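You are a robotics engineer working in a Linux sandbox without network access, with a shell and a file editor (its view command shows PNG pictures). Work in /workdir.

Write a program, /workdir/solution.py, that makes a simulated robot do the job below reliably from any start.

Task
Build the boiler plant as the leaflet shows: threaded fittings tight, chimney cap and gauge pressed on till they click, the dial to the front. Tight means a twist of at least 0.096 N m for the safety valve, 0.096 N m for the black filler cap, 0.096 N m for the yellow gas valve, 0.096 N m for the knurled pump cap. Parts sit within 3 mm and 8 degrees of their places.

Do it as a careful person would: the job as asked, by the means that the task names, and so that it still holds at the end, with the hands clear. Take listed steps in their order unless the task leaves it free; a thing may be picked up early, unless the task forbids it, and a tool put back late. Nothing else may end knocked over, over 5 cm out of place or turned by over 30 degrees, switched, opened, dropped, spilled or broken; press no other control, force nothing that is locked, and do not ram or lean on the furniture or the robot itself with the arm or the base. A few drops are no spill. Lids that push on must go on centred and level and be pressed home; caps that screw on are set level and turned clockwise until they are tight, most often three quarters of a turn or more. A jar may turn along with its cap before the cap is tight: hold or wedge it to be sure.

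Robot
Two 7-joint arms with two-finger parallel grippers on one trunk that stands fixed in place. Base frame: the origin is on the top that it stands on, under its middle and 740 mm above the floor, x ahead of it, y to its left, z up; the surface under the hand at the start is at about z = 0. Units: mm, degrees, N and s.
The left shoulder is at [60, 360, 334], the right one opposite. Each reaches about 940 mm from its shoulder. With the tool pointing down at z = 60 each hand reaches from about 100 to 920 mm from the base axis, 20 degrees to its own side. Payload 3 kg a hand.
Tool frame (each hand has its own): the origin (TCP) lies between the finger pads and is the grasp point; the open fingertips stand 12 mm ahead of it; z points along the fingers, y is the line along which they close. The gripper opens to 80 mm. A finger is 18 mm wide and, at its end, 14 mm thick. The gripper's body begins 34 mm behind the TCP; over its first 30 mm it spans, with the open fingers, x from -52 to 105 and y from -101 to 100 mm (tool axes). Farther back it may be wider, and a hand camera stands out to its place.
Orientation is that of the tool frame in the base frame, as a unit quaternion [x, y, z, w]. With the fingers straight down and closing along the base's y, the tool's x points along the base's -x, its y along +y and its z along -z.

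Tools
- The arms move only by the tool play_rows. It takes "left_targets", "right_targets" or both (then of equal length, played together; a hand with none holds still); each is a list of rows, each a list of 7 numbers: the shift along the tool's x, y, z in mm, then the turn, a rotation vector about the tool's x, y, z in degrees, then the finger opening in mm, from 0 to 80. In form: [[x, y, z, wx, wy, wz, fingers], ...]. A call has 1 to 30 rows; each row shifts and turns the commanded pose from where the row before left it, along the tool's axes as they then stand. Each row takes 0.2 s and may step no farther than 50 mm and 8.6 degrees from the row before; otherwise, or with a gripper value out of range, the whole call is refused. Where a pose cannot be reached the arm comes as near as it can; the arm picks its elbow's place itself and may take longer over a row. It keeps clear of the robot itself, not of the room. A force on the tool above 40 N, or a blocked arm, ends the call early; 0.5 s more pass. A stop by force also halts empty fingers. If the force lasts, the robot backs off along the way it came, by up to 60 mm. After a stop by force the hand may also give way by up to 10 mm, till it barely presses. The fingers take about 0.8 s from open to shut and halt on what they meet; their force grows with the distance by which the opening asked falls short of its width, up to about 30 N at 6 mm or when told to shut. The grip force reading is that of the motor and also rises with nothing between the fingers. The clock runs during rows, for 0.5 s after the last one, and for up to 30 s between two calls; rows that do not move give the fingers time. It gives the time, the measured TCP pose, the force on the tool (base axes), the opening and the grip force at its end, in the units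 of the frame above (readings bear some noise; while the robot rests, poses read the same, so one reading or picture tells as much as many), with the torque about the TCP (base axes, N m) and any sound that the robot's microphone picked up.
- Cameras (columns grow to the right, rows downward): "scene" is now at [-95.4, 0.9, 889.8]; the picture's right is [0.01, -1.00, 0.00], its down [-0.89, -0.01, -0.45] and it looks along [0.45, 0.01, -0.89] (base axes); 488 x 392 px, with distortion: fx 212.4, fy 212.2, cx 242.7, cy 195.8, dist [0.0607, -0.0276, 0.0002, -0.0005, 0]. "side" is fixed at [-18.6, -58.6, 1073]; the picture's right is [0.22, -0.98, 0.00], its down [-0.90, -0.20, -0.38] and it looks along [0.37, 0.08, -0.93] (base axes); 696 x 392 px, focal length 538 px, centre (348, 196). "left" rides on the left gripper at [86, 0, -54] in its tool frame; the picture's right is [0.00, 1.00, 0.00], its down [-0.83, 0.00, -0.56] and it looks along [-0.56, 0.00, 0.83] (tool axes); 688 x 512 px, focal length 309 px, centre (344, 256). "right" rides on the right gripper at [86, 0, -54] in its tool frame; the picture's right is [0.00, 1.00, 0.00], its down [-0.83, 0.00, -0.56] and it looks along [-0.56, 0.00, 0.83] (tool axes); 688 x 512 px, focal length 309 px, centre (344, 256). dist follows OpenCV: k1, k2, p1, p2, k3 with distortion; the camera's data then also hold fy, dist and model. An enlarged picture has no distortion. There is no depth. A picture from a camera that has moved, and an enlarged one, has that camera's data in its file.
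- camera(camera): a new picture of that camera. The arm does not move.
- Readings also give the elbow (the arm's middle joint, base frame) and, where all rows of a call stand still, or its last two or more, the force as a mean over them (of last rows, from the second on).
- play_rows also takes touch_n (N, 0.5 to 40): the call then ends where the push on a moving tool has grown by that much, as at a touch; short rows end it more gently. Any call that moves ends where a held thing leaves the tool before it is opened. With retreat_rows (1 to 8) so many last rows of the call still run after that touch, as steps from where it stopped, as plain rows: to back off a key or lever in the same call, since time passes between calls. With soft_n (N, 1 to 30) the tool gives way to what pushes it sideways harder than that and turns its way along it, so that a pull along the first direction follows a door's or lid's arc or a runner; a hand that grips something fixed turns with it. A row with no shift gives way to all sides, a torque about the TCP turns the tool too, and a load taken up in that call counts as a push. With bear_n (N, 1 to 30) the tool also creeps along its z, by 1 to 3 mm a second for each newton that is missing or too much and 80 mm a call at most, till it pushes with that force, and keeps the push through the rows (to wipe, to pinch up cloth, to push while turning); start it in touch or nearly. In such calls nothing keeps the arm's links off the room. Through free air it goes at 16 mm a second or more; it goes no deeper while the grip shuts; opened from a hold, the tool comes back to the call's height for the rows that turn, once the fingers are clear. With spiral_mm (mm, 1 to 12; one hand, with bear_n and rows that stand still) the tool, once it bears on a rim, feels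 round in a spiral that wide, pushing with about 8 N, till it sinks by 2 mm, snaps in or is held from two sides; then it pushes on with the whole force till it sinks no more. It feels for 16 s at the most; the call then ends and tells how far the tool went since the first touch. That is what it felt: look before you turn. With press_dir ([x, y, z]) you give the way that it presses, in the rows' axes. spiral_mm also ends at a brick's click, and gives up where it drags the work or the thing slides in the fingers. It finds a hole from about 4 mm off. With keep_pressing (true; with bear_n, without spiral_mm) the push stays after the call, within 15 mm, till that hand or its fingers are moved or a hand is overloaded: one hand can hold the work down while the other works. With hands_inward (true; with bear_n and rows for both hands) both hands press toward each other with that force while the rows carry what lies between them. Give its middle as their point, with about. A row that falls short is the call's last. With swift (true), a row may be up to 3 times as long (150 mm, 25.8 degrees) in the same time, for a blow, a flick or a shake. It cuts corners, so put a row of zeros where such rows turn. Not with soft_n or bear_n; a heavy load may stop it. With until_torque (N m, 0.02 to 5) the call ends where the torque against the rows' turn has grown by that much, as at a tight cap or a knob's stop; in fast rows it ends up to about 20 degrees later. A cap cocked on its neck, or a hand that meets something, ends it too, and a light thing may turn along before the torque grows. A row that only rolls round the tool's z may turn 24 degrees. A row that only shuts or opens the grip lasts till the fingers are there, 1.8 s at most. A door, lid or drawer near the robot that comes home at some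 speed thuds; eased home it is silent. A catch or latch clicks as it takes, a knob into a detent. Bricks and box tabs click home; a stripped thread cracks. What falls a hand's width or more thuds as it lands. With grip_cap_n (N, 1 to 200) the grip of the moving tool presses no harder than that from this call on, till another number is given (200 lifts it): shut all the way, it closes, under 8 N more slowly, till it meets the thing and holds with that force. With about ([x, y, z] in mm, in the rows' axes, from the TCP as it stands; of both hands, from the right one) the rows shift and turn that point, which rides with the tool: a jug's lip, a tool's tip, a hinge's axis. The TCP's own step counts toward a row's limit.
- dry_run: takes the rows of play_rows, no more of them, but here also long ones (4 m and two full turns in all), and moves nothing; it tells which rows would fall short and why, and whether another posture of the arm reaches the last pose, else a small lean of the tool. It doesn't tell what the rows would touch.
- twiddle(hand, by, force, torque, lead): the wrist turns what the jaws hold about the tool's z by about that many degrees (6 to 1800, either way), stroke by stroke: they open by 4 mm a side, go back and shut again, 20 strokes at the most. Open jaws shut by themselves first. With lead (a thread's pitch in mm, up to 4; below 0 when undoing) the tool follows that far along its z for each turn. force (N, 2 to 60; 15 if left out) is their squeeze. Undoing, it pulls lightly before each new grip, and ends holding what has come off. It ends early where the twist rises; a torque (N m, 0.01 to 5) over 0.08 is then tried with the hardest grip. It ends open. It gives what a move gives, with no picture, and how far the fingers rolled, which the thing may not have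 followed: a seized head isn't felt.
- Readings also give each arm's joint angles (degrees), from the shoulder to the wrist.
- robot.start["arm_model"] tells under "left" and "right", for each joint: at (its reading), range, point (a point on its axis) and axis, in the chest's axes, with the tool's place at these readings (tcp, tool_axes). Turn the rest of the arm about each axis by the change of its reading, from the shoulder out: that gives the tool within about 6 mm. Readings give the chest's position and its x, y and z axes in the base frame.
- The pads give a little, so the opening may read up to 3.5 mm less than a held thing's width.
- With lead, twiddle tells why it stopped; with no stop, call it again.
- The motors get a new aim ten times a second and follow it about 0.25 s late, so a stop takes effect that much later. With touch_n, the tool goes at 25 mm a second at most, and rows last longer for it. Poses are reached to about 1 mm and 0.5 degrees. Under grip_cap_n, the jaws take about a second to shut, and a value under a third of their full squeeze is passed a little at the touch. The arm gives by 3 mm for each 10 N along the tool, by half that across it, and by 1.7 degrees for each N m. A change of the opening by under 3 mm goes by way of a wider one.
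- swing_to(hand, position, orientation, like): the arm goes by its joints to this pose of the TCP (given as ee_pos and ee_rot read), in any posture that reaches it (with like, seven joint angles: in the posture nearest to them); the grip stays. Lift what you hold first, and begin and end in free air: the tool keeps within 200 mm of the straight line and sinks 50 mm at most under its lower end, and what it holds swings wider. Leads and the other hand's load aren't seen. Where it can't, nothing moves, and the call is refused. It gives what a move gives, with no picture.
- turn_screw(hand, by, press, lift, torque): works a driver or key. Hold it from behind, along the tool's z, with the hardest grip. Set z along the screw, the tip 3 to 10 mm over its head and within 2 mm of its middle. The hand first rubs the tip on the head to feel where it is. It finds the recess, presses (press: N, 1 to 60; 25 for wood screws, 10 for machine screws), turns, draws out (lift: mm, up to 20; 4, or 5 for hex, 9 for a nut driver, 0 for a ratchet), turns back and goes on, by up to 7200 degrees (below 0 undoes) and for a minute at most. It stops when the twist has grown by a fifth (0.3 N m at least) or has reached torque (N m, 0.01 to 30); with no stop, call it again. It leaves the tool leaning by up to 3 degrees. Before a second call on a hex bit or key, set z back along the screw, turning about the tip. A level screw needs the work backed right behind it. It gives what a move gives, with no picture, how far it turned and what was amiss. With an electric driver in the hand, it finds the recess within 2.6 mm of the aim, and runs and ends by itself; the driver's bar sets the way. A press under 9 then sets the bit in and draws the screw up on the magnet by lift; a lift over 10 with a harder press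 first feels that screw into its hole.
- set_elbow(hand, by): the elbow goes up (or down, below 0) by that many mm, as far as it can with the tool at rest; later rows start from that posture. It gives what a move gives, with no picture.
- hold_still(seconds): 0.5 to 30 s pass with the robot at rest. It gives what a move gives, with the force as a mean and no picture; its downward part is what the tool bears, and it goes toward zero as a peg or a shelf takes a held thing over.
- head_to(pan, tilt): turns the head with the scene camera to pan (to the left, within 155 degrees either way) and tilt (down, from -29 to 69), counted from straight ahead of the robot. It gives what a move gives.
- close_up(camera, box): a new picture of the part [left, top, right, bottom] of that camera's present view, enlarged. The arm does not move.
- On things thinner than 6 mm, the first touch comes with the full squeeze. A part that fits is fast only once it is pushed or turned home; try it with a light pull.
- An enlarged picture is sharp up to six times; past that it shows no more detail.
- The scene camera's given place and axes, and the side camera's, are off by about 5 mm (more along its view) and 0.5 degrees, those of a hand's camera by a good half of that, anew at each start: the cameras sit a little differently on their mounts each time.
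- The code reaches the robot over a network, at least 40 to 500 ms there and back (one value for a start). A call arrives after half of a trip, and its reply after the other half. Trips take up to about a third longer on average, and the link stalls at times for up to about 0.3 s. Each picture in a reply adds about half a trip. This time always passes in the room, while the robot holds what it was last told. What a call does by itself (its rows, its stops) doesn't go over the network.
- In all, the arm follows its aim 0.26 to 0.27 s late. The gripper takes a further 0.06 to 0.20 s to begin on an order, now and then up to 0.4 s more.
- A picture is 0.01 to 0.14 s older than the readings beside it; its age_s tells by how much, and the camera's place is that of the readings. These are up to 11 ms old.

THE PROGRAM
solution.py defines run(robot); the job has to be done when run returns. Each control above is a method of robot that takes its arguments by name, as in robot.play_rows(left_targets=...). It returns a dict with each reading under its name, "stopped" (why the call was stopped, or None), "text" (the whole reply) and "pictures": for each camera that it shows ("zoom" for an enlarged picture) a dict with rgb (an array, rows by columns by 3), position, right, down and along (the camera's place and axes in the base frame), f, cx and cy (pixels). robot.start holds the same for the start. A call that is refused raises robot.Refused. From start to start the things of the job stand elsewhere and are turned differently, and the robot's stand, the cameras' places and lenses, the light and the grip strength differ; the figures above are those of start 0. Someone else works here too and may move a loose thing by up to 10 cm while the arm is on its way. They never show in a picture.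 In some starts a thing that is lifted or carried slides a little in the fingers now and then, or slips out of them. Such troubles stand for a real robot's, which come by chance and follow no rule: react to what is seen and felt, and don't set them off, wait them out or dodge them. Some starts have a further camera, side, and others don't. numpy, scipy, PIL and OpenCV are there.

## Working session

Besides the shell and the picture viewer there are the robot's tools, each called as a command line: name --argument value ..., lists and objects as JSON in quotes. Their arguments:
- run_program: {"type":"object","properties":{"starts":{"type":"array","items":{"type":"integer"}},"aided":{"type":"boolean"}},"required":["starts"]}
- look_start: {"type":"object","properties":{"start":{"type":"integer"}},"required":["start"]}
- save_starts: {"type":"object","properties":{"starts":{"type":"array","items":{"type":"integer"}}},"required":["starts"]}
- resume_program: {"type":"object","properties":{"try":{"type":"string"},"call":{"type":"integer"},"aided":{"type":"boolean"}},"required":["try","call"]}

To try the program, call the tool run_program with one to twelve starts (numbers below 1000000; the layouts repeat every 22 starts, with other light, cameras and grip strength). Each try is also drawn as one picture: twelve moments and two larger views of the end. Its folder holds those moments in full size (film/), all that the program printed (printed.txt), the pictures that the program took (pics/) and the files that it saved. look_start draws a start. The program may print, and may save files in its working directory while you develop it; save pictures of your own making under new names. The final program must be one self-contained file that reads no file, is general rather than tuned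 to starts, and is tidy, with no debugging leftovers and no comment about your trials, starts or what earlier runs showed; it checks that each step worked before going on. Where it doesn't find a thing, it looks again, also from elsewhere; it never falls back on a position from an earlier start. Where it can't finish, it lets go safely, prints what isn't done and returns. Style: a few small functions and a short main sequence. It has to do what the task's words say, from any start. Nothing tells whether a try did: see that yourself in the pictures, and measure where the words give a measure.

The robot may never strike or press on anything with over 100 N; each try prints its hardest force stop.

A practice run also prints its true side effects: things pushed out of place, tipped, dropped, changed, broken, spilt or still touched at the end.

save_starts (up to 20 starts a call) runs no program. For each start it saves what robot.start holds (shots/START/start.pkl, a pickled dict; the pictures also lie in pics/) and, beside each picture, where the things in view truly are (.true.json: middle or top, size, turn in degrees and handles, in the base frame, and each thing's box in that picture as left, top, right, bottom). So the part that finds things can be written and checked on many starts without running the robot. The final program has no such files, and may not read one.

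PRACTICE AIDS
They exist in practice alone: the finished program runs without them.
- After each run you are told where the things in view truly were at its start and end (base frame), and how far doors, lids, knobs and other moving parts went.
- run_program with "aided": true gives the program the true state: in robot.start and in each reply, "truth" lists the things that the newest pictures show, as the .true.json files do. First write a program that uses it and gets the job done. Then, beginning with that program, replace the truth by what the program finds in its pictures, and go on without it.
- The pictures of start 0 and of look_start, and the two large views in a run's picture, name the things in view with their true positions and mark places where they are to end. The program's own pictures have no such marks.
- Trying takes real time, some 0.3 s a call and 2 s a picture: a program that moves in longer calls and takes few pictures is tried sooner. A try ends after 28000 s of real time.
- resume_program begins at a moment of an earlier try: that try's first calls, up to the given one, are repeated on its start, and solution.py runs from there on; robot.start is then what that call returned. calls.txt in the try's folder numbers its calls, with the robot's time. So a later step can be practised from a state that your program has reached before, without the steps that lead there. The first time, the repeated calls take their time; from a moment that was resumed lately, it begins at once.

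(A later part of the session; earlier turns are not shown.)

```bash
cd /workdir; cat src/60_grasp.py; cat dev/hooks.py dev/m_t1.py dev/lg.sh build.sh
```

```text
# ---------------------------------------------------------------- choosing grasps

Grasp = namedtuple("Grasp", "cost arm pose width opening goal stroke", defaults=[None, 0])
Goal = namedtuple("Goal", "pose hosts depth finish")
RELEASE, BARRED = 5, 100
CHANCE = np.random.default_rng(1)


def ticks(half, step):
    return np.arange(-(half // step), half // step + 1) * step


def firmness(on_pad):
    """How widely (mm) a pad bears on a face, given by its points (x, z) from the pad's middle."""
    weight = np.clip((9 - abs(on_pad).max(2)) / 4, 0, 1)[..., None]
    share = weight / (weight.sum(1, keepdims=True) + 1e-6)
    scatter = ((share * on_pad ** 2).sum(1) - (share * on_pad).sum(1) ** 2).sum(1)
    return np.minimum(np.sqrt(scatter + 0.5), 4.5) * weight.max((1, 2))


def pad_places(face, points, width):
    """Where (x, z) the pads can close on a face with the hand clear of these points; how firm, also after a slide."""
    size, out = np.linalg.norm(face, axis=1).max(), abs(points[:, 1]) - width / 2
    across = ticks(size + 7, 1.3 + size / 12)
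    aside = abs(points[:, 0] - across[:, None])
    fingers = (aside < 10.5) & (out > 0.6) & (out < 34)
    deepest = np.where(fingers, points[:, 2] - 13, np.where(aside < 20, points[:, 2] + 33.2, 99)).min(1)
    places = np.stack(np.broadcast_arrays(across[:, None], np.minimum(across - 3, deepest[:, None])), -1).reshape(-1, 2)
    on_pad = face[:, ::2] - places[:, None] - [0, 3]
    return places, firmness(on_pad), firmness(on_pad + [0, 7])


@lru_cache(None)
def holds(part):
    """Tool poses, in a part's frame, that hold it: each with its width, its flaw and a number for its direction."""
    found, skin = [], part.shape.skin(1.5 + part.shape.radius / 40)
    for (centre, width, high, broad), tilt in itertools.product(part.grips, range(-175, 181, 5)):
        turned = turn("y", tilt) @ TOOL_DOWN
        face = [(x, 0, z) for x in ticks(broad, 1 + broad / 6) for z in ticks(high, 1 + high / 8)]
        places, firm, slid = pad_places(carry(inv(turned), face), carry(inv(centre @ turned), skin), width)
        places, firm = places[firm > 0.8], (0.7 * firm + 0.3 * np.minimum(firm, slid))[firm > 0.8]
        tools = turned @ frame(np.insert(places, 1, 0, axis=1))
        flaw = 7 / firm + abs(tools[:, 0, 3]) * (0.05 + part.shape.area / 15000) + max(width - 66, 0) / 4
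        drawn_back = tools[:, :3, 3] * -np.sign(turned[:3, 2].round(3))
        better = (drawn_back >= drawn_back[:, None] - 1).all(2) & (flaw < flaw[:, None] + 0.03)
        rank = flaw - 0.02 * drawn_back.sum(1) + np.arange(len(flaw)) * 1e-7
        keep = ~(better & (rank < rank[:, None])).any(1)
        for flip in (0,) if part.round else (0, 180):
            found.append(np.broadcast_arrays(width, flaw[keep], len(found)) + (centre @ tools[keep] @ turn("z", flip),))
    return [np.concatenate(column) for column in zip(*found)]


def lean_costs(poses, tools, widths):
    """For each hold (rows) and each pose of the part (columns), what the tool's lean costs; the table bars some."""
    x, y, z, height = np.moveaxis(poses[:, 2] @ tools, 2, 0)
    lowest = np.minimum.reduce([12 * z - 9 * abs(x) - (widths[:, None] / 2 + 17) * abs(y),
                                -36 * z - 18 * abs(x) - 99 * abs(y), 100 * x - 50 * z - 22 * abs(y)])
    return 4 * (1 + z) + 2 * abs(x) + 5 * abs(y) + BARRED * ((z > -0.35) | (height + lowest < 0.9))


def reach_costs(poses, tools, leans, kinds, relief):
    """These lean costs plus the strain, for each arm; holds of one direction count alike."""
    k, t = np.nonzero(leans < BARRED)
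    _, first, same = np.unique(kinds[k] * len(poses) + t, return_index=True, return_inverse=True)
    costs = np.array([leans, leans])
    for arm, cost in zip(ARMS, costs if len(k) else []):
        strain = arm.strain(poses[t[first]] @ tools[k[first]], relief)[1][same]
        cost[k, t] += strain + BARRED * (strain > 8)
    return costs


def room_costs(tools, opening, relief, wanted=True):
    """For each wanted tool pose, what the nearness of things to the hand costs."""
    room, free = np.zeros(len(tools)), np.ones(len(tools), bool) & wanted
    room[free] = relief.room(tools[free], finger_points(opening))
    room[room > 0.9] = np.minimum(room[room > 0.9], 0.6 * relief.room(tools[room > 0.9], SWEPT_POINTS) + 0.2)
    return np.where(room > 0.9, 5 / room.clip(0.9), BARRED)


def with_room_to_turn(costs, goal):
    """Costs of stances round a part's axis, raised for a part to be screwed where the hand can't turn clockwise."""
    ahead = [np.roll(costs, k, -1).clip(0, 12) for k in range(costs.shape[-1] // 6 + 1)]
    return costs + (np.mean(np.maximum.accumulate(ahead), axis=0) - ahead[0]) / 2 * (goal.finish == "screw")


def plan(part, goal, limit, relief, whim):
    """The cheapest grasp under a limit with which an arm can take a part to a goal."""
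    twins = turn("z", np.degrees(np.arctan2(part.pose[2, 1], part.pose[2, 0])) * part.round) @ part.twins
    (widths, flaws, kinds, tools), both = holds(part), (part.pose @ twins, goal.pose() @ part.twins)
    leans = [lean_costs(poses, tools, widths) for poses in both]
    keep = flaws + leans[0].min(1) + leans[1].min(1) + 2 < limit
    widths, flaws, kinds, tools = widths[keep], flaws[keep], kinds[keep], tools[keep]
    taking, setting = (reach_costs(poses, tools, lean[keep], kinds, relief) for poses, lean in zip(both, leans))
    taking += flaws[:, None] + whim * CHANCE.random((2, kinds.max(initial=0) + 1, len(twins)))[:, kinds]
    floors, best, budget = (taking.min(2) + setting.min(2)).min(0) + 1.5, None, 600
    for k in np.argsort(floors):
        budget -= 10 if best else 1
        if floors[k] > limit or budget < 0:
            break
        room = room_costs(both[1] @ tools[k], widths[k] + RELEASE, relief, setting[:, k].min(0) < limit)
        costs = taking[:, k] + with_room_to_turn(setting[:, k] + room, goal).min(1, keepdims=True)
        for opening in np.minimum(widths[k] + [16, 7], 80):
            total = costs + 8 / (opening - widths[k])
            total += room_costs(both[0] @ tools[k], opening, relief, total.min(0) < limit)
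            side, twin = np.unravel_index(total.argmin(), total.shape)
            if total.min() < limit:
                limit = total.min()
                best = Grasp(limit, ARMS[side], twins[twin] @ tools[k], widths[k], opening, goal)
    return best


def first_plan(part, goals, whim=0):
    """The cheapest grasp toward the first of these goals that there is one for."""
    relief = Relief([part])
    return next(filter(None, (plan(part, goal, limit + whim, relief, whim) for goal in goals for limit in (7, 30))), None)


def turning_grasp(part, whim):
    """The grasp that gives a part on its thread the longest and safest strokes."""
    (widths, flaws, kinds, tools), relief = holds(part), Relief([part])
    stances, strokes = shift(*part.pose[:2, 3], part.place[2, 3]) @ turn("z", range(0, -360, -3)), np.arange(3, 112, 3)
    leans = lean_costs(stances, tools, widths) + (flaws + whim * CHANCE.random(len(flaws)))[:, None]
    best, limit = None, 40

    def totals(costs):
        worst = np.maximum.accumulate([np.roll(costs, -k, -1) for k in range(len(strokes) + 1)])[1:]
        return worst.T + 150 / strokes

    for k in np.argsort(leans[:, 0]):
        if leans[k, 0] + 3 > limit:
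            break
        costs = leans[k] + room_costs(stances @ tools[k], widths[k] + RELEASE, relief)
        for arm in ARMS if totals(costs).min() < limit - 0.3 else []:
            strain = arm.strain(stances @ tools[k], relief)[1]
            total = totals(costs + strain + BARRED * (strain > 8))
            if total.min() < limit:
                (stance, stroke), limit = np.unravel_index(total.argmin(), total.shape), total.min()
                pose = inv(part.pose) @ stances[stance] @ tools[k]
                best = Grasp(limit, arm, pose, widths[k], widths[k] + RELEASE, stroke=strokes[stroke])
    return best


def final_goal(part):
    return Goal(lambda: shift(z=part.thread) @ part.place, part.hosts, part.depth - part.thread, part.finish)


def holder_goals(part):
    """The part's holder, if it has one, that is free, and the part does not stand upright in or near it."""
    if part.holder is None or apart(frame(part.pose[:3, 3]), frame((RACK.pose @ part.holder)[:3, 3]))[0] < 6 * part.pose[2, 2]:
        return []
    free = Relief([part, RACK]).depth(carry(RACK.pose @ part.holder, part.shape.cloud), 3).max() < 0
    return [Goal(lambda: RACK.pose @ part.holder, [RACK], 8, None)] * int(free)


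def free_spots(part):
    """Three flat spots off the bedplate that have room round them for the hand; a board's edge gives the most."""
    relief, spots = Relief([part]), bench_grid(15, (170, -450), (560, 520)).reshape(-1, 3)
    spots[:, 2], ring = relief.depth(spots, 0), bench_grid(12, (-132, -132), (133, 133)).reshape(-1, 3)
    reach, heights = np.linalg.norm(ring, axis=1), relief.depth(spots[:, None] + ring, 5)
    cost = np.sqrt((np.maximum(heights + 10 - reach / 20, 0) ** 2).mean(1)) + np.maximum(150 - post_room(spots[:, None]), 0) / 5
    under = relief.depth(spots[:, None] + (part.shape.radius + 3) * np.r_[SIGHTS, SIGHTS / 2] * [1, 1, 0], 0)
    cost += BARRED * ((abs(under) > 0.6).any(1) | (spots[:, 2] > 11)) + abs(spots - [300, 0, 0]).sum(1) / 100
    cost += BARRED * (abs(carry(inv(PLATE.pose), spots)) < [170, 120, 99]).all(1)
    for _ in range(3):
        spot = spots[cost.argmin()]
        cost += BARRED * (np.linalg.norm(spots - spot, axis=1) < 150)
        yield spot


def table_goals(part):
    """Poses at free spots for a part: upright ones, then lying ones, or for one on its head, tipping ones."""
    spots, lying = list(free_spots(part)), SIDES[2:{1: 6, 2: 4}.get(len(part.twins), 3)]
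    lying = turn("y", 120) if part.pose[2, 2] < -0.8 else lying[np.argmax(lying[:, 2, :3] @ part.pose[2, :3])]
    for side in [HERE] if part.pose[2, 2] > 0.8 else [HERE, lying]:
        for spot, heading in itertools.product(spots, [0] if part.round and side is HERE else range(0, 360, 45)):
            pose = turn("z", heading) @ side @ frame(-part.shape.middle)
            pose = frame(spot - UP * carry(pose, part.shape.corners)[:, 2].min()) @ pose
            yield Goal(lambda pose=pose: pose, [], 0, None)


def leads_on(part, goal):
    """Whether a part that has come to this goal could go on to its place or its holder, or be stood up."""
    now, part.pose = part.pose, goal.pose()
    upright = itertools.islice(table_goals(part), 0 if part.pose[2, 2] > 0.8 else 2)
    onward = first_plan(part, [final_goal(part), *holder_goals(part), *upright])
    part.pose = now
    return onward


def grasp_aside(part, whim=0):
    """The grasp that takes a part to its holder or to a free spot, where it can be taken afresh."""
    steps = (first_plan(part, [goal], whim) for goal in itertools.chain(holder_goals(part), table_goals(part)))
    return next((step for step in steps if step and (step.goal.hosts or part.pose[2, 2] < -0.8 or leads_on(part, step.goal))), None)


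def next_grasp(part, whim):
    return first_plan(part, [final_goal(part)], whim) or grasp_aside(part, whim)


def in_the_way(part):
    """Whether a loose part lies on the bedplate, or so near that the plant would shut it in."""
    x, y, _ = abs(carry(inv(PLATE.pose) @ part.pose, part.shape.corners)).T
    gap = np.maximum(x - 140, y - 90).min()
    if not 5 < gap < 110:
        return gap <= 5
    earlier = {each: each.pose for each in PARTS[:PARTS.index(part)]}
    for each in earlier:
        each.pose = each.pose if each.built else each.place
    way_out = first_plan(part, [final_goal(part), *itertools.islice(table_goals(part), 1)])
    for each, pose in earlier.items():
        each.pose = pose
    return not way_out or way_out.cost > 20


# dev hooks
import time as _time, pickle as _pickle, os as _os
np.set_printoptions(suppress=True, linewidth=200, precision=2)
_T0 = _time.time(); _LOG = []; _COUNT = [0]; QUIET = False


def note(*words):
    text = " ".join(("%.2f" % w) if isinstance(w, (float, np.floating)) else str(w) for w in words)
    if _os.path.basename(_os.getcwd()) == "workdir":
        if not QUIET: print(text)
        return
    with open("log.txt", "a") as f:
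        f.write("[%4d cpu%4d t%6.1f] %s\n" % (_time.time() - _T0, _time.process_time(), READINGS.get("time", 0), text))


def keep_view(view):
    _os.makedirs("views", exist_ok=True)
    view.number = _COUNT[0]; _COUNT[0] += 1
    d = {k: v for k, v in view.__dict__.items() if k not in ("arm", "rgb", "robot_parts", "colours")}
    d["parts"] = [([PALM, FINGER, WRIST].index(s), p) for s, p in view.robot_parts]
    d.update(side=view.arm.side, png=cv2.imencode(".png", view.rgb, [cv2.IMWRITE_PNG_COMPRESSION, 1])[1], mount=view.arm.mount,
             world={t.name: t.pose for t in FURNITURE + PARTS}, load=[(a.side, a.load and a.load.name, a.hold, a.pose) for a in ARMS])
    _pickle.dump(d, open("views/%04d.pkl" % view.number, "wb"))
    note("view", view.number, view.arm.side, "f", int(view.f), view.eye)


def save_state(path):
    _pickle.dump(dict(poses={t.name: t.pose for t in FURNITURE + PARTS}, built=[t.name for t in PARTS if t.built], fast=[t.name for t in PARTS if t.fast], mounts=[a.mount for a in ARMS],
                      gains=[a.gains for a in ARMS], bench=BENCH.copy()), open(path, "wb"))


def load_state(path):
    d = _pickle.load(open(path, "rb"))
    for t in FURNITURE + PARTS:
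        t.pose, t.built, t.fast = d["poses"][t.name], t.name in d["built"], t.name in d.get("fast", [])
    for a, m, g in zip(ARMS, d["mounts"], d["gains"]):
        a.mount, a.gains = m, g
    BENCH[:] = d["bench"]


class Counted:
    def __init__(self, robot):
        self.robot, self.start, self.count, self.Refused = robot, robot.start, 0, robot.Refused

    def __getattr__(self, name):
        def call(**kw):
            self.count += 1
            return getattr(self.robot, name)(**kw)
        return call


def off(part, pose):
    """Error of a part against a pose, for the log."""
    d = inv(pose) @ part.pose
    return "d%s tilt %.1f yaw %.1f" % (d[:3, 3].round(2), angle(d[:3, 2], UP), rotvec(d)[2])


def note_play(arm, rows, options):
    extra = [l for l in READINGS["text"].splitlines() if not l.startswith(("time", "left_", "right_", "chest", "head", "stopped", "left joints", "right joints"))]
    text = " ".join([READINGS["stopped"] or ""] + extra)
    for a, b in (("(the readings are from after the stop)", ""), ("the commanded pose is now the measured one", ""), ("the commanded pose now lies on the row's line, as far along as the tool got", ""), ("the force on the tool changed by as much as was asked", "touch"), ("stopped in ", ""), (" (left hand)", ""), (" (right hand)", "")):
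        text = text.replace(a, b)
    note("  play", arm.side[0], len(rows), options or "", arm.pose[:3, 3], "F", arm.reads("wrist_force"), "T", arm.reads("torque"), "w", arm.reads("opening"), text)


def note_dry(arm, reply, path):
    if "short" in reply:
        note("DRY", arm.side, len(path), path[-1, :3, 3].round(), reply[reply.index("("):][:150])


def checkpoint(part):
    _os.makedirs("states", exist_ok=True)
    count = getattr(ARMS[0].robot, "count", 0)
    save_state("states/%d.pkl" % count)
    note("CHECKPOINT", count, part and part.name, part and part.built)


def resume(robot):
    """Dev: /workdir/resume.txt names a state file for resumed tries; /workdir/skip skips the survey where it is known."""
    n = int(_os.getcwd().split("start")[-1].split("_")[0])
    if robot.start["time"] > 1:
        path = [l.strip() for l in open("/workdir/resume.txt") if f"start{n}/" in l][-1]
        robot.count = int(path.split("/")[-1][:-4])
        load_state("/workdir/" + path)
        for a in ARMS:
            a.opening = float(a.reads("opening"))
        return True
    if _os.path.exists("/workdir/skip") and _os.path.exists(f"/workdir/data/state{n}.pkl"):
        load_state(f"/workdir/data/state{n}.pkl")
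        return True
    return False


def EXPERIMENT(arm, part, centre):
    if twist(arm, centre) < 0.05:
        return False
    for k in range(14):
        before = arm.pose
        arm.follow(arc(arm.pose, centre, 3))
        note("more", rotvec(before @ inv(arm.pose))[2], "torque %.3f" % twist(arm, centre))
    arm.grip(arm.reads("opening") + 6)
    note("open", "torque %.3f" % twist(arm, centre))
    return True


def run(robot):
    robot = Counted(robot)
    n = int(_os.getcwd().split("start")[-1])
    READINGS.update(robot.start)
    ARMS[:] = [Arm(robot, "left"), Arm(robot, "right")]
    load_state(f"/workdir/data/state{n}.pkl")
    base = [LEFT_SADDLE, RIGHT_SADDLE, BOILER]
    todo = {3: base + [FILLER], 9: [PUMP, WING, PUMP_CAP, RAM], 10: [GAS, GAS_VALVE], 0: base + [SAFETY]}[n]
    for part in todo:
        for tries in range(6):
            if not part.built:
                attempt(build_step, part, tries)
                checkpoint(part)
        if not part.built:
            return
#!/bin/bash
# lg.sh run [width]: log without routine lines
sed -E 's/np.float64//g; s/^\[ *([0-9]+) cpu *[0-9]+ t *([0-9]+)\.[0-9]\]/\2/; s/array//g; s/\[ +/[/g; s/  +/ /g' /workdir/runs/$1/log.txt | grep -v "^[0-9]* view \| travel \| choose \| guess " | awk '!/ play / || /limit|reach|sound|click|crack|thud|left the|blocked|torque|spiral/' | cut -c1-${2:-170} | uniq -f1
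#!/bin/bash
# build.sh [extra file]: dev build with hooks; build.sh final: tidy build
cd /workdir
if [ "$1" = final ]; then cat src/*.py | python3 dev/strip.py > solution.py
else cat src/*.py dev/hooks.py $1 > solution.py; fi
python3 -m py_compile solution.py && wc -l solution.py
```

```bash
cd /workdir; cat src/70_skills.py src/90_main.py
```

```text
# ---------------------------------------------------------------- taking, setting and fastening parts

SEATED = play(1.5, 0.5, 0.4, 1)
STILL, TIGHT = [[0.0] * 7], 0.15


def sits(part, views):
    """Whether the pictures show a part at its place, or on its thread above it. If so, it is given that pose."""
    believed, fits = part.pose, []
    if not all(host is PLATE or host.built for host in part.hosts) or apart(believed, part.place)[0] > 10:
        return False
    for part.pose in (believed, nearest_twin(part, shift(z=part.thread * (not part.fast)) @ part.place, believed)):
        support = fit_outlines({part: play(2, 2, 2, 3), **dict.fromkeys(part.hosts, SEATED)}, views, (3, 2, 1))
        fits.append((support[part][0], part.pose))
    support, pose = max(fits, key=lambda fit: fit[0])
    error = inv(nearest_twin(part, part.place, pose)) @ pose
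    (x, y, z), turned = error[:3, 3], rotvec(error) * [1, 1, not part.round]
    good = support > 0.25 and np.hypot(x, y) < 2.2 and -2.5 < z < 2.2 + part.thread and np.linalg.norm(turned) < 5
    note("sits" if good else "SITS NOT", part.name, support, error[:3, 3], turned)  # dev
    part.pose = pose if good else believed
    return good


def nearest_twin(part, pose, to):
    twins = pose @ part.twins
    return twins[apart(twins, to)[1].argmin()]


def settle(part, views):
    """Settles the pose of a loose part from close pictures of it."""
    expected, part.pose = part.pose, None
    for view in views:
        read_colours(view, standing())
    if not views or not settle_on(part, expected, views):
        part.pose = expected
        raise Lost(part)
    if angle(part.pose[:3, 2], UP) < 4:
        part.pose = frame(part.middle) @ turn("z", rotvec(part.pose)[2]) @ frame(-part.shape.middle)
        fit_outlines({part: play(3, 3, 0.3, 10)}, views, (2, 1))
    note("inspect", part.name, "%.2f %.2f" % part.trust, part.middle.round(), "tilt %.0f" % angle(part.pose[:3, 2], UP), off(part, expected))  # dev


def clear_of(part, hold):
    """The step back along the tool that frees the open fingers of a part."""
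    inside = carry(hold, part.shape.cloud)
    return shift(z=inside[abs(inside[:, 0]) < 15, 2].min() - 22)


def come_over(part, choose_grasp, whim):
    """Brings a hand over a part, set for the first chosen grasp that its arm can get to; none if there is none."""
    for more in range(5):
        grasp = choose_grasp(part, whim + more)
        if not grasp:
            break
        note("PLAN", part.name, grasp.cost, grasp.arm.side, grasp.width, grasp.opening, grasp.pose[:3, 3], "lean %.0f" % angle((part.pose @ grasp.pose)[:3, 2], -UP), [h.name for h in grasp.goal.hosts] if grasp.goal else grasp.stroke)  # dev
        grasp.arm.opening, tool = grasp.opening, part.pose @ grasp.pose
        if grasp.arm.travel(tool @ clear_of(part, inv(grasp.pose)), Relief(), [tool]):
            return grasp
    return None


def take_hold(part, grasp, views):
    """Makes sure that the part is still under the hand, and closes the fingers on it."""
    arm, back, expected = grasp.arm, clear_of(part, inv(grasp.pose)), part.pose
    view, near = View(arm, part.middle, part.shape.radius + 12), play(3, 1, 1, 0.1 if part.round else 3)
    support, length = fit_outlines({part: near}, [view], (3, 1.5))[part]
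    note("hover", part.name, support, length, off(part, expected))  # dev
    if support < 0.17 and length > 20:
        part.pose = expected
        raise Lost(part)
    fit_outlines({part: near}, views + [view], (2, 1))
    goal = part.pose @ grasp.pose
    arm.go(goal @ back @ shift(z=6), 5)
    if arm.go(goal, 5, touch_n=5) and apart(arm.pose, goal)[0] > 3:
        arm.go(arm.pose @ back)
        raise Trouble(f"the hand met something on its way to the {part.name}")
    x, y, z = (inv(arm.pose) @ goal)[:3, 3]
    width, arm.hold = arm.grip(0), shift(x, 0, z) @ inv(grasp.pose)
    note("gripped", part.name, width, grasp.width, x, y, z, arm.reads("grip_force"))  # dev
    if not -4.5 < width - grasp.width < 2.5:
        let_go(arm, part, max(grasp.opening, min(width + 6, 80)))
        raise Trouble(f"the fingers did not close on the {part.name} as they should")


def let_go(arm, part, opening):
    arm.load = None
    arm.grip(opening)
    arm.go(arm.pose @ clear_of(part, arm.hold), 10)


def lift(arm, part):
    """Lifts the held part, unless it turns out to be fast to something."""
    start, arm.origin, arm.load, part.pose = arm.pose, part.pose, part, None
    if arm.go(shift(z=25) @ start, 5, touch_n=3 if part.finish else 12):
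        arm.go(start, 5)
        part.pose, part.fast = arm.origin, part.finish == "click" and apart(arm.origin, part.place)[0] < 3
        let_go(arm, part, arm.reads("opening") + RELEASE + 1)
        raise Trouble(f"the {part.name} does not come away")
    part.fast = False


def sight_load(arm, goal, helped, reaches):
    """Finds how the held part lies in the hand, where it may have slid, and where its hosts are."""
    part, expected = arm.load, arm.pose @ arm.hold
    centre = (goal.pose()[:3, 3] + UP * goal.depth + carry(expected, [part.shape.middle])[0]) / 2
    views = [View(each, centre, part.shape.radius + 25) for each in ([arm, arm.other] if helped else [arm])]
    before = {host: host.pose for host in goal.hosts}  # dev
    in_hand, fits = play((3, 0.4), 3, (1.5, 6), 2, arm.pose), []
    for down, swing in itertools.product((0, 7, 14), (0, -14, 14)):
        part.pose = shift(z=-down) @ arm.pose @ turn("y", swing) @ arm.hold
        fits.append((fit_outlines({part: in_hand}, views, reaches, most=200)[part][0] - 0.004 * (down + abs(swing)), part.pose))
        if fits[0][0] > 0.42 or len(reaches) < 3:
            break
    part.pose = max(fits, key=lambda fit: fit[0])[1]
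    support = fit_outlines({part: in_hand, **dict.fromkeys(goal.hosts, SEATED)}, views, reaches)
    note("sight", part.name, "%.2f %d" % support[part], len(views), len(fits), (inv(arm.pose) @ part.pose @ inv(expected) @ arm.pose)[:3, 3], rotvec(inv(arm.pose) @ part.pose @ inv(expected) @ arm.pose), *["| %.2f %s" % (support[h][0], off(h, before[h])) for h in goal.hosts])  # dev
    arm.hold, part.pose = inv(arm.pose) @ part.pose if support[part][0] > 0.17 else arm.hold, None
    for host in goal.hosts:
        if support[host][0] < 0.17 and support[host][1] > 40:
            raise Lost(host)


def bring(arm, goal):
    """Brings the held part over a goal; returns the tool's pose as a function of the part's height over it."""
    part, relief = arm.load, Relief()
    twists = turn("z", range(0, 360, 5)) if part.round else part.twins
    for _ in range(3):
        tools = goal.pose() @ twists @ inv(arm.hold)
        costs = room_costs(tools, arm.reads("opening") + RELEASE, relief) + arm.strain(tools, relief)[1] + 5 * abs(tools[:, 2, 1])
        twist = twists[with_room_to_turn(costs, goal).argmin()]

        def above(height):
            return shift(z=height) @ goal.pose() @ twist @ inv(arm.hold)

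        if arm.travel(above(goal.depth + 22), relief, [above(0)]):
            return above
    raise Trouble(f"the {arm.side} arm cannot bring the {part.name} where it should")


def line_up(arm, goal, above):
    """Brings the held part right over its goal, as both hands' cameras see it."""
    arm.go(above(goal.depth + 12), 4, touch_n=4)
    mouth = goal.pose()[:3, 3] + UP * (goal.depth + 3)
    helped = close_look(mouth, arm.load.shape.radius + 25, [(arm.pose @ LENS)[:3, 3]], arms=[arm.other],
                        targets=mouth + np.outer([0, 15], UP))
    try:
        sight_load(arm, goal, helped, (6, 3, 1.5, 1))
        arm.go(above(goal.depth + 5), 4)
        sight_load(arm, goal, helped, (2, 1))
    finally:
        if helped:
            arm.other.withdraw()
    if Relief().room(above(0)[None], hand_points(arm.reads("opening")))[0] < 0:
        raise Trouble(f"the {arm.load.name} has slid too far in the fingers")
    arm.go(above(goal.depth + 1.5), 3)


def insert(arm, goal, above):
    """Lowers the held part into or onto its goal, feeling for it if need be; tells whether it went home."""
    part = arm.load
    arm.go(above(-2), 2, touch_n=5)
    down = (-arm.pose[2, :3]).tolist()
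    note("lowered", part.name, (arm.pose - above(0))[:3, 3])  # dev
    if (arm.pose - above(0))[2, 3] > 2:
        arm.play(STILL * 10, bear_n=8, spiral_mm=3, press_dir=down)
        note("spiral", part.name, (arm.pose - above(0))[:3, 3])  # dev
    home = (arm.pose - above(0))[2, 3] < 2.2
    if home and goal.finish == "click":
        for force in (10, 16, 24):
            if force == 10 or not part.fast:
                arm.play(STILL * 6, bear_n=force, press_dir=down)
        return part.fast
    if home and goal.finish == "screw":
        arm.follow(arc(arm.pose, goal.pose()[:3, 3], 15), until_torque=0.1)
    return home or part.fast


def put(arm, goal):
    """Brings the held part to its goal, sets it there and lets go."""
    part, above = arm.load, bring(arm, goal)
    if goal.hosts:
        for _ in range(3):
            line_up(arm, goal, above)
            if insert(arm, goal, above):
                break
            arm.go(shift(z=goal.depth + 16) @ arm.pose, 5)
        else:
            raise Trouble(f"the {part.name} does not go home")
    else:
        arm.go(above(-5), 3, touch_n=3)
    part.pose = arm.pose @ arm.hold
    let_go(arm, part, arm.reads("opening") + RELEASE + 1)


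def arc(pose, centre, degrees):
    """Poses, a row apart, that turn a pose clockwise about the upright through a point."""
    return nudge(pose, np.outer(np.linspace(0, -degrees, int(abs(degrees) / 7.5) + 2)[1:], [0, 0, 0, 0, 0, 1]), centre)


def twist(arm, centre):
    """The torque (N m) against a clockwise turn about the upright through a point, as a mean of readings."""
    torques = []
    for _ in range(5):
        READINGS.update(arm.robot.hold_still(seconds=0.5))
        torques.append(arm.reads("torque") + np.cross(arm.pose[:3, 3] - centre, arm.reads("wrist_force")) / 1000)
    return np.mean(torques, axis=0)[2]


def tighten(part, views, whim):
    """Turns a part on its thread, stroke by stroke, till it is tight."""
    grasp = come_over(part, turning_grasp, whim)
    if not grasp:
        raise Trouble(f"there is no room to turn the {part.name}")
    take_hold(part, grasp, views)
    arm, centre = grasp.arm, part.pose[:3, 3]
    start = part.pose @ grasp.pose
    for number in range(1800 // grasp.stroke):
        before = arm.pose
        stopped = arm.follow(arc(arm.pose, centre, grasp.stroke), until_torque=0.1)
        turned = rotvec(before @ inv(arm.pose))[2]
        note("stroke", number, turned, "T", arm.reads("torque")[2], "F", arm.reads("wrist_force"), stopped and twist(arm, centre))  # dev
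        if stopped and EXPERIMENT(arm, part, centre):
            break
        arm.grip(grasp.opening)
        arm.follow(arc(nudge(start, [0, 0, 0, 0, 0, -turned], centre), centre, -turned))
        arm.grip(0)
    part.fast = True
    let_go(arm, part, grasp.opening)


# ---------------------------------------------------------------- the job

SURVEY_POINTS = np.array([(230, -430, 0), (490, -400, 0), (440, -130, 0), (220, -150, 0),
                          (220, 150, 0), (440, 130, 0), (490, 430, 0), (230, 470, 0)])


def survey_table():
    return survey(SURVEY_POINTS, 100, [290, 340], [52, 62], 2)


def find_everything():
    """Finds the boards, the leaflet and the bedplate from high up, then the parts from nearer."""
    views = survey(np.array([(360, 270, 0), (360, -270, 0)]), 280, [420, 480], [55, 65, 75], 3)
    find_furniture(views)
    views += survey_table()
    for view in views:
        read_colours(view, [])
    LEAFLET.pose = improve(LEAFLET, LEAFLET.pose[None], views, [8, 15, 0, 0, 0, 2])[0][0]
    fit_outlines(dict.fromkeys(FURNITURE, FLAT), views, [8, 4, 2], play(3, 3, 0.3, 0.3), 200)
    find_parts(PARTS, views)


def search(part):
    """Looks for a part round where it last was, then for all loose parts on the whole table."""
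    spot, part.pose, part.built = part.middle * [1, 1, 0], None, False
    views = survey([spot], 85, [250, 300], [50, 62, 74], 5)
    if not views or not find_parts([part], views, spot[:2] - 150, spot[:2] + 150):
        find_parts([each for each in PARTS if not each.built], views + survey_table())
    note("SEARCHED", part.name, spot.round(), part.middle.round(), "%.2f %.2f" % part.trust)  # dev


def check_plant():
    """Finds the bedplate anew, with what is built on it, and unticks the parts that no longer sit right."""
    built, before = [part for part in PARTS if part.built], PLATE.pose
    views = survey([PLATE.middle + 30 * UP], 85, [290, 340], [45, 60], 4)
    if fit_outlines({PLATE: FLAT}, views, (6, 3, 1.5))[PLATE][0] < 0.27:
        find_plate(views)
    for part in built:
        part.pose = PLATE.pose @ inv(before) @ part.pose
    note("CHECK plate", off(PLATE, before))  # dev
    for part in built:
        if not (part is WING and PUMP_CAP.built or sits(part, views)):
            part.built = sits(part, look_at(part.middle, part.shape.radius + 18, [part]))


def move(part, views, choose_grasp, whim):
    """Takes a loose part where the chosen grasp leads; tells whether there was one."""
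    settle(part, views)
    grasp = come_over(part, choose_grasp, whim)
    if grasp:
        take_hold(part, grasp, views)
        lift(grasp.arm, part)
        put(grasp.arm, grasp.goal)
    return grasp


def advance(part, setbacks):
    """Looks at a part and does what is due: ticks it off, tightens it or moves it. Returns what is in its way."""
    views = look_at(part.middle, part.shape.radius + 18, [part])
    if not sits(part, views) or part.finish == "click" and not part.fast:
        if not move(part, views, grasp_aside if setbacks % 4 == 3 else next_grasp, setbacks):
            near = sorted(loose(), key=lambda each: np.linalg.norm(each.middle - part.middle) - each.shape.radius)
            return [each for each in near if each is not part][setbacks % 3:][:1]
    elif part.finish == "screw" and not part.fast:
        tighten(part, views, setbacks)
    else:
        part.built = True
    return []


def set_back():
    """Sets a part that is still held down again where it was taken from."""
    for arm in ARMS:
        if arm.load:
            put(arm, Goal(lambda: arm.origin, [], 8, None))


def attempt(step, *arguments):
    """Runs a step; after trouble, frees the hands and finds what has gone astray. Tells whether all went well."""
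    try:
        step(*arguments)
        return True
    except Trouble as trouble:
        note("TROUBLE", trouble)  # dev
        lost = [trouble.thing] if isinstance(trouble, Lost) else []
    try:
        set_back()
    except Lost as trouble:
        lost.append(trouble.thing)
    if lost:
        check_plant()
    for thing in lost:
        if thing in PARTS and not thing.built:
            search(thing)
    return False


def set_aside(part, whim):
    if not move(part, look_at(part.middle, part.shape.radius + 18, [part]), grasp_aside, whim):
        raise Trouble(f"the {part.name} cannot be moved aside")


def clear_away(parts):
    """Moves these parts out of the way; one that resists is tried again after the others."""
    for whim in range(3):
        parts = [part for part in parts if not attempt(set_aside, part, whim)]


def build_step(part, tries):
    blockers = advance(part, max(tries - 2, 0))
    clear_away(blockers)


def build():
    """Fits the parts in the leaflet's order, till a last look at the whole finds each in its place."""
    tries = Counter()
    clear_away([part for part in PARTS if in_the_way(part)])
    while not all(part.built for part in PARTS):
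        part = next(part for part in PARTS if not part.built)
        if tries[part] > 14:
            raise Trouble(f"the {part.name} could not be fitted")
        attempt(build_step, part, tries[part])
        tries[part] += 1
        checkpoint(part)  # dev
        if all(part.built for part in PARTS):
            check_plant()


def run(robot):
    robot = Counted(robot)  # dev
    READINGS.update(robot.start)
    ARMS[:] = [Arm(robot, "left"), Arm(robot, "right")]
    try:
        if not resume(robot):  # dev
            find_everything()
            checkpoint(None)  # dev
        build()
    except (Trouble, robot.Refused) as trouble:
        print("Stopped:", trouble)
        with suppress(Trouble, robot.Refused):
            set_back()
    for arm in ARMS:
        with suppress(Trouble, robot.Refused):
            arm.park(Relief(floor=85))
    undone = [part.name for part in PARTS if not part.built]
    print("Not done: " + ", ".join(undone) if undone else "The boiler plant is built.")
```

```bash
cd /workdir; cp -r src bak/src_2215; for r in 10 3 0; do echo == $r; dev/lg.sh 018_start$r 130 | grep -n "stroke\|more\|open\|heard\|TROUBLE\|CHECKP\|PLAN\|sits\|SITS" | cut -c1-130 | tail -42; done
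```

```text
== 10
2:13 PLAN gas tank 3.07 right 46 62 [-0. -0. 27.3] lean 0 ['bedplate']
8:83 CHECKPOINT 38 gas tank False
9:93 sits gas tank 0.62 [-0.45 -0.1 0.37] [0.05 0.05 -0.29]
10:93 CHECKPOINT 44 gas tank True
12:101 PLAN gas valve 6.07 left 23.40 39.40 [0.14 -0.21 27.13] lean 10 ['gas tank']
19:150 CHECKPOINT 76 gas valve False
20:159 sits gas valve 0.47 [0.02 -0.03 3.09] [-0.16 -0.09 0. ]
21:159 PLAN gas valve 5.37 right 23.40 28.40 [0.04 -0.06 22.53] lean 0 111
25:185 stroke 0 111.14 T 0.01 F [-0.5 -2.3 -0.1] None
27:195 stroke 1 111.05 T 0.03 F [-0.6 1.1 1.5] None
29:205 stroke 2 111.16 T -0.01 F [-0.4 1.8 -0.3] None
31:215 stroke 3 110.95 T 0.03 F [-0.3 -0.7 -0.6] None
33:225 stroke 4 111.01 T 0.02 F [-0.8 0. -0.6] None
35:236 stroke 5 110.89 T 0.01 F [-0.6 -0.3 0.4] None
37:246 stroke 6 111.25 T -0.01 F [-0.6 1.8 2.7] None
39:256 stroke 7 111.04 T 0.01 F [0.3 0.2 0. ] None
41:266 stroke 8 111.25 T 0.00 F [-1.1 -1. -0.3] None
43:277 stroke 9 110.94 T 0.05 F [-0.5 -1.2 0.5] None
45:287 stroke 10 110.83 T 0.00 F [-0.5 -1.1 -0.1] None
47:296 stroke 11 110.99 T 0.05 F [0. -0.4 0.3] None
49:312 stroke 12 80.50 T -0.03 F [-0.1 0.6 0.6] -0.02
51:332 stroke 13 5.09 T -0.02 F [-1.5 1.5 -0.1] -0.01
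53:349 stroke 14 5.16 T 0.01 F [-0.8 0.9 0. ] -0.03
55:367 stroke 15 4.26 T 0.00 F [-1. 1.3 0.1] -0.03
56:380 CHECKPOINT 197 gas valve False
57:388 sits gas valve 0.37 [-0.17 -0.16 -0.03] [-0.52 0.3 0. ]
58:388 CHECKPOINT 203 gas valve True
== 3
24:170 PLAN boiler 6.78 left 56.90 72.90 [-1.72 0. 38.15] lean 10 ['left saddle', 'right saddle']
32:218 CHECKPOINT 109 boiler False
33:226 sits boiler 0.52 [0.45 0.59 0.61] [-0.18 0.06 0.08]
34:226 CHECKPOINT 115 boiler True
36:245 PLAN filler cap 6.53 left 19.30 35.30 [0.51 0.1 16.35] lean 10 ['boiler']
39:277 TROUBLE the filler cap does not come away
40:277 CHECKPOINT 137 filler cap False
42:299 PLAN filler cap 6.51 left 19.30 35.30 [0.51 -0.1 16.35] lean 10 ['boiler']
45:332 TROUBLE the filler cap does not come away
46:332 CHECKPOINT 160 filler cap False
48:352 PLAN filler cap 6.51 left 19.30 35.30 [0.52 0.07 16.35] lean 10 ['boiler']
51:384 TROUBLE the filler cap does not come away
52:384 CHECKPOINT 183 filler cap False
54:405 PLAN filler cap 7.23 left 19.30 35.30 [0.52 -0.07 16.35] lean 10 ['boiler']
57:437 TROUBLE the filler cap does not come away
58:437 CHECKPOINT 206 filler cap False
60:458 PLAN filler cap 7.01 left 19.30 35.30 [-0.54 -0.21 20.04] lean 10 ['boiler']
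67:517 CHECKPOINT 243 filler cap False
68:525 sits filler cap 0.50 [-0.05 -0.19 3.1 ] [-0.73 0.01 0. ]
69:525 PLAN filler cap 6.25 left 19.30 24.30 [-3.16 -1.74 11.26] lean 5 84
73:540 stroke 0 84.32 T 0.01 F [2.6 0.9 0.6] None
75:549 stroke 1 84.35 T -0.01 F [-0.8 0.1 0.1] None
77:559 stroke 2 84.11 T -0.03 F [2.4 0.5 0. ] None
79:568 stroke 3 84.05 T 0.02 F [-0.9 0.4 -0.4] None
81:577 stroke 4 84.10 T -0.01 F [0.3 0.1 -0.3] None
83:586 stroke 5 83.84 T -0.05 F [-1. 1. 0.2] None
85:596 stroke 6 83.84 T -0.02 F [0. 1.9 -0.5] None
87:607 stroke 7 83.88 T -0.01 F [0. 1. -0.1] None
89:616 stroke 8 84.25 T 0.02 F [-0.1 1. -0.3] None
91:625 stroke 9 84.31 T 0.00 F [-0.5 2. -0.1] None
93:635 stroke 10 83.85 T 0.00 F [-0.6 1.8 0.1] None
95:644 stroke 11 83.74 T -0.02 F [-1.5 0.1 0.6] None
97:654 stroke 12 84.10 T -0.03 F [-0.6 -0.9 -0.1] None
99:664 stroke 13 84.11 T 0.01 F [0.8 -0.3 -1.7] None
101:674 stroke 14 83.85 T 0.02 F [-0.1 0.4 0.5] None
103:683 stroke 15 83.96 T -0.01 F [2.6 0.1 0.4] None
105:699 stroke 16 64.11 T -0.04 F [-0.3 -1.3 -0.6] -0.06
107:719 stroke 17 0.51 T -0.05 F [-0.7 0. 0.1] -0.04
109:738 stroke 18 0.77 T -0.05 F [0.1 -0.4 0.1] -0.03
111:757 stroke 19 1.39 T -0.01 F [1.5 -0.4 0.5] -0.03
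113:776 stroke 20 0.98 T -0.08 F [0.1 -0.6 0.2] -0.08
114:790 CHECKPOINT 391 filler cap False
== 0
3:30 PLAN burner 5.83 right 33.60 40.60 [-0. 0. 19.32] lean 0 []
6:64 CHECKPOINT 29 left saddle False
8:84 PLAN left saddle 12.57 left 19.70 35.70 [0. 0.03 34.21] lean 45 ['bedplate']
14:132 CHECKPOINT 61 left saddle False
15:148 sits left saddle 0.40 [0.6 -0.8 -0.39] [-0.38 -0.36 1. ]
16:148 CHECKPOINT 68 left saddle True
17:157 TROUBLE the right saddle is not where it was
19:188 sits left saddle 0.44 [0.21 -0.25 -0.72] [0.38 0.26 0.5 ]
21:218 CHECKPOINT 107 right saddle False
23:227 PLAN right saddle 3.25 right 59.50 75.50 [0. -0. 33.49] lean 0 ['bedplate']
29:279 CHECKPOINT 138 right saddle False
30:290 sits right saddle 0.39 [0.07 -0. -0.23] [-0.04 -0.04 1.39]
31:290 CHECKPOINT 144 right saddle True
33:310 PLAN boiler 7.40 left 56.90 72.90 [-1.72 0. 38.15] lean 10 ['left saddle', 'right saddle']
39:355 CHECKPOINT 176 boiler False
40:362 sits boiler 0.46 [0.45 0.28 0.43] [-0.03 -0.06 -0.21]
41:362 CHECKPOINT 182 boiler True
43:380 PLAN safety valve 4.81 right 13.80 29.80 [0.22 -0.03 33.27] lean 10 ['boiler']
50:427 CHECKPOINT 215 safety valve False
51:436 sits safety valve 0.49 [0.06 0.03 2.98] [0.13 -0.07 0. ]
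52:436 PLAN safety valve 4.35 left 13.80 18.80 [0.04 0.07 30.31] lean 0 111
56:458 stroke 0 110.91 T -0.01 F [1. 0.8 0.2] None
58:468 stroke 1 111.12 T 0.03 F [0. -0.7 0.7] None
60:478 stroke 2 110.94 T 0.00 F [2.7 1.7 3.2] None
62:490 stroke 3 111.14 T -0.01 F [0. 1.4 0. ] None
64:501 stroke 4 110.96 T -0.01 F [1.2 0.6 1.2] None
66:512 stroke 5 111.03 T 0.02 F [0.1 2.6 2.2] None
68:523 stroke 6 111.26 T -0.02 F [0.3 -0.1 0.4] None
70:533 stroke 7 111.05 T 0.00 F [0.9 1.2 0.9] None
72:544 stroke 8 111.19 T 0.04 F [0. 0.2 0.1] None
74:555 stroke 9 111.10 T 0.01 F [-0.7 0.7 3.7] None
76:565 stroke 10 111.08 T -0.04 F [0.8 0.7 -0.2] None
78:575 stroke 11 110.92 T 0.01 F [0.2 -0.3 0.8] None
80:592 stroke 12 80.53 T -0.07 F [-0.1 -0.1 0.2] -0.04
82:612 stroke 13 1.72 T -0.01 F [0.9 0. 0.1] 0.01
84:630 stroke 14 2.75 T 0.02 F [0.5 0.2 -0.5] 0.02
86:648 stroke 15 2.06 T 0.02 F [0.2 0.1 0.5] 0.03
87:661 CHECKPOINT 335 safety valve False
88:670 sits safety valve 0.32 [0.54 -0.39 -0. ] [-0.71 -0.84 0. ]
89:670 CHECKPOINT 341 safety valve True
```

```bash
cd /workdir; dev/lg.sh 018_start9 170 | head -70
```

```text
12 inspect pump 0.56 0.56 [309. 557. 34.] tilt 0 d[-0.31 -0.05 -0.44] tilt 0.3 yaw 0.0
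12 PLAN pump 7.37 left 23.60 39.60 [-1. 0. 25.67] lean 15 ['bedplate']
21 hover pump 0.42 528.00 d[0.03 0.55 0.21] tilt 0.1 yaw -0.1
26 gripped pump 23.8 23.60 -0.13 -0.78 -0.72 23.5
39 sight pump 0.48 776 2 1 [0.13 -0.08 0.11] [0.86 0.54 0.09] | 0.55 d[-0.03 0.44 0.28] tilt 0.1 yaw -0.1
42 sight pump 0.49 764 2 1 [-0.32 0. 0.04] [-0.1 0.1 -0.01] | 0.54 d[-0.03 -0.1 -0.03] tilt 0.0 yaw 0.0
52 lowered pump [0.36 0.16 0.47]
54 CHECKPOINT 32 pump False
67 sits pump 0.51 [-0.29 0.42 0.38] [0.09 0. 0.14]
67 CHECKPOINT 39 pump True
86 inspect wing valve 0.48 0.43 [413. -263. 19.] tilt 0 d[-0.38 0.19 -0.33] tilt 0.8 yaw -6.9
86 PLAN wing valve 10.49 right 12.20 28.20 [0.3 0.26 17.8 ] lean 5 ['pump']
95 hover wing valve 0.55 127.00 d[0.18 -0. 0.37] tilt 0.1 yaw 0.0
100 gripped wing valve 11.8 12.20 -0.60 0.39 0.17 24.4
113 sight wing valve 0.41 223 2 9 [-0.17 0.09 -0.8 ] [0.69 -0.23 0.09] | 0.44 d[1.05 0.08 -0.25] tilt 0.1 yaw 0.2
117 sight wing valve 0.44 238 2 1 [0.3 -0.23 -0.1 ] [0.32 0.21 0.02] | 0.41 d[-0.02 -0.03 -0.05] tilt 0.0 yaw 0.1
122 TROUBLE the wing valve has slid too far in the fingers
132 CHECKPOINT 72 wing valve False
141 inspect wing valve 0.51 0.41 [414. -264. 19.] tilt 0 d[0.49 0.14 -1.54] tilt 0.3 yaw 3.7
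141 PLAN wing valve 10.44 right 12.20 28.20 [0.25 0.31 17.8 ] lean 5 ['pump']
149 hover wing valve 0.55 129.00 d[-0.17 -0.24 0.24] tilt 0.2 yaw 0.0
154 gripped wing valve 11.7 12.20 0.52 -0.41 0.66 24.6
170 sight wing valve 0.36 188 2 9 [-0.06 -0.34 0.56] [-0.31 -0.01 -0.03] | 0.45 d[-0.11 0.09 0.26] tilt 0.1 yaw -0.3
173 sight wing valve 0.42 188 2 1 [-0.44 -0.16 0.11] [-0.11 0.27 0.05] | 0.43 d[0.08 0.22 -0.02] tilt 0.0 yaw 0.0
181 TROUBLE the wing valve has slid too far in the fingers
192 CHECKPOINT 104 wing valve False
201 inspect wing valve 0.50 0.40 [414. -264. 19.] tilt 0 d[0.26 -0.62 0.4 ] tilt 0.2 yaw 10.4
201 PLAN wing valve 10.46 right 12.20 28.20 [0.29 0.27 17.8 ] lean 5 ['pump']
209 hover wing valve 0.57 127.00 d[-0.47 -0.17 0.24] tilt 0.1 yaw 0.0
214 gripped wing valve 11.2 12.20 0.20 0.94 0.68 24.2
228 sight wing valve 0.41 198 2 9 [-0.1 -0.1 -0.45] [-0.23 -0.64 -0.04] | 0.40 d[0.1 -0.38 -0.11] tilt 0.1 yaw 0.1
231 sight wing valve 0.39 205 2 1 [-0.73 -0.17 0.69] [-0.16 0.83 -0.02] | 0.41 d[0.22 -0.05 -0.09] tilt 0.1 yaw 0.1
236 TROUBLE the wing valve has slid too far in the fingers
246 CHECKPOINT 134 wing valve False
255 inspect wing valve 0.50 0.38 [414. -264. 19.] tilt 0 d[0.04 -0.03 -0.94] tilt 0.3 yaw -0.4
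255 PLAN wing valve 10.59 right 12.20 28.20 [0.16 0.36 17.8 ] lean 5 ['pump']
264 hover wing valve 0.60 127.00 d[0.23 -0.12 0.35] tilt 0.0 yaw -0.0
269 gripped wing valve 11.8 12.20 -0.16 0.48 0.70 23.9
283 sight wing valve 0.43 239 2 9 [-0.1 -0.21 -0.5 ] [0.51 -0.58 0.06] | 0.41 d[-0.17 -0.03 -0.12] tilt 0.0 yaw 0.0
285 sight wing valve 0.40 236 2 1 [0.2 -0.07 0.01] [-0.13 -0.07 -0.09] | 0.41 d[0.04 0.06 -0.03] tilt 0.1 yaw -0.0
291 TROUBLE the wing valve has slid too far in the fingers
301 CHECKPOINT 164 wing valve False
310 inspect wing valve 0.52 0.42 [415. -264. 19.] tilt 0 d[0.02 0.04 -0.03] tilt 0.5 yaw 25.7
310 PLAN wing valve 10.66 right 12.20 28.20 [-0. 0. 16.25] lean 0 ['pump']
322 hover wing valve 0.48 125.00 d[0.13 -0.06 0.29] tilt 0.1 yaw 0.0
327 gripped wing valve 11.6 12.20 0.69 0.38 0.12 23.4
348 sight wing valve 0.40 191 2 9 [-0.55 -0.08 1.59] [0.01 -0.68 -0.05] | 0.48 d[-0.86 0.19 0.57] tilt 0.1 yaw -0.3
351 sight wing valve 0.36 204 2 1 [1.53 0.38 -0.85] [0.1 -0.03 -0.09] | 0.50 d[-0.42 0.39 0.29] tilt 0.1 yaw -0.1
357 TROUBLE the wing valve has slid too far in the fingers
370 CHECKPOINT 196 wing valve False
379 inspect wing valve 0.53 0.51 [418. -263. 19.] tilt 0 d[-0.62 -1.56 -0.81] tilt 0.2 yaw -116.1
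379 PLAN wing valve 9.67 left 12.20 28.20 [-0. -0. 20.95] lean 0 ['board with holders']
391 hover wing valve 0.47 125.00 d[-0.43 1.13 0.42] tilt 0.1 yaw 0.0
396 gripped wing valve 11.2 12.20 -0.94 -0.29 0.04 24.0
409 sight wing valve 0.45 163 2 1 [-0.07 0.12 -0.11] [0.2 0.73 -0.02] | 0.25 d[0.09 0.21 0.03] tilt 0.1 yaw 0.2
412 sight wing valve 0.47 159 2 1 [0.03 0.03 0.05] [-0.09 -0.17 0.01] | 0.28 d[-0.08 0.09 -0.01] tilt 0.1 yaw 0.1
421 lowered wing valve [0.1 -0.64 7.09]
424 play l 10 {'bear_n': 8, 'spiral_mm': 3, 'press_dir': [0.007673642159422117, -0.0022644845997043363, 0.9999679931505341]} [327.9 -195.4 32. ] F [0.2 0.2 0.9] T [0.01 -
424 spiral wing valve [-0. -0.04 0.29]
426 CHECKPOINT 228 wing valve False
```

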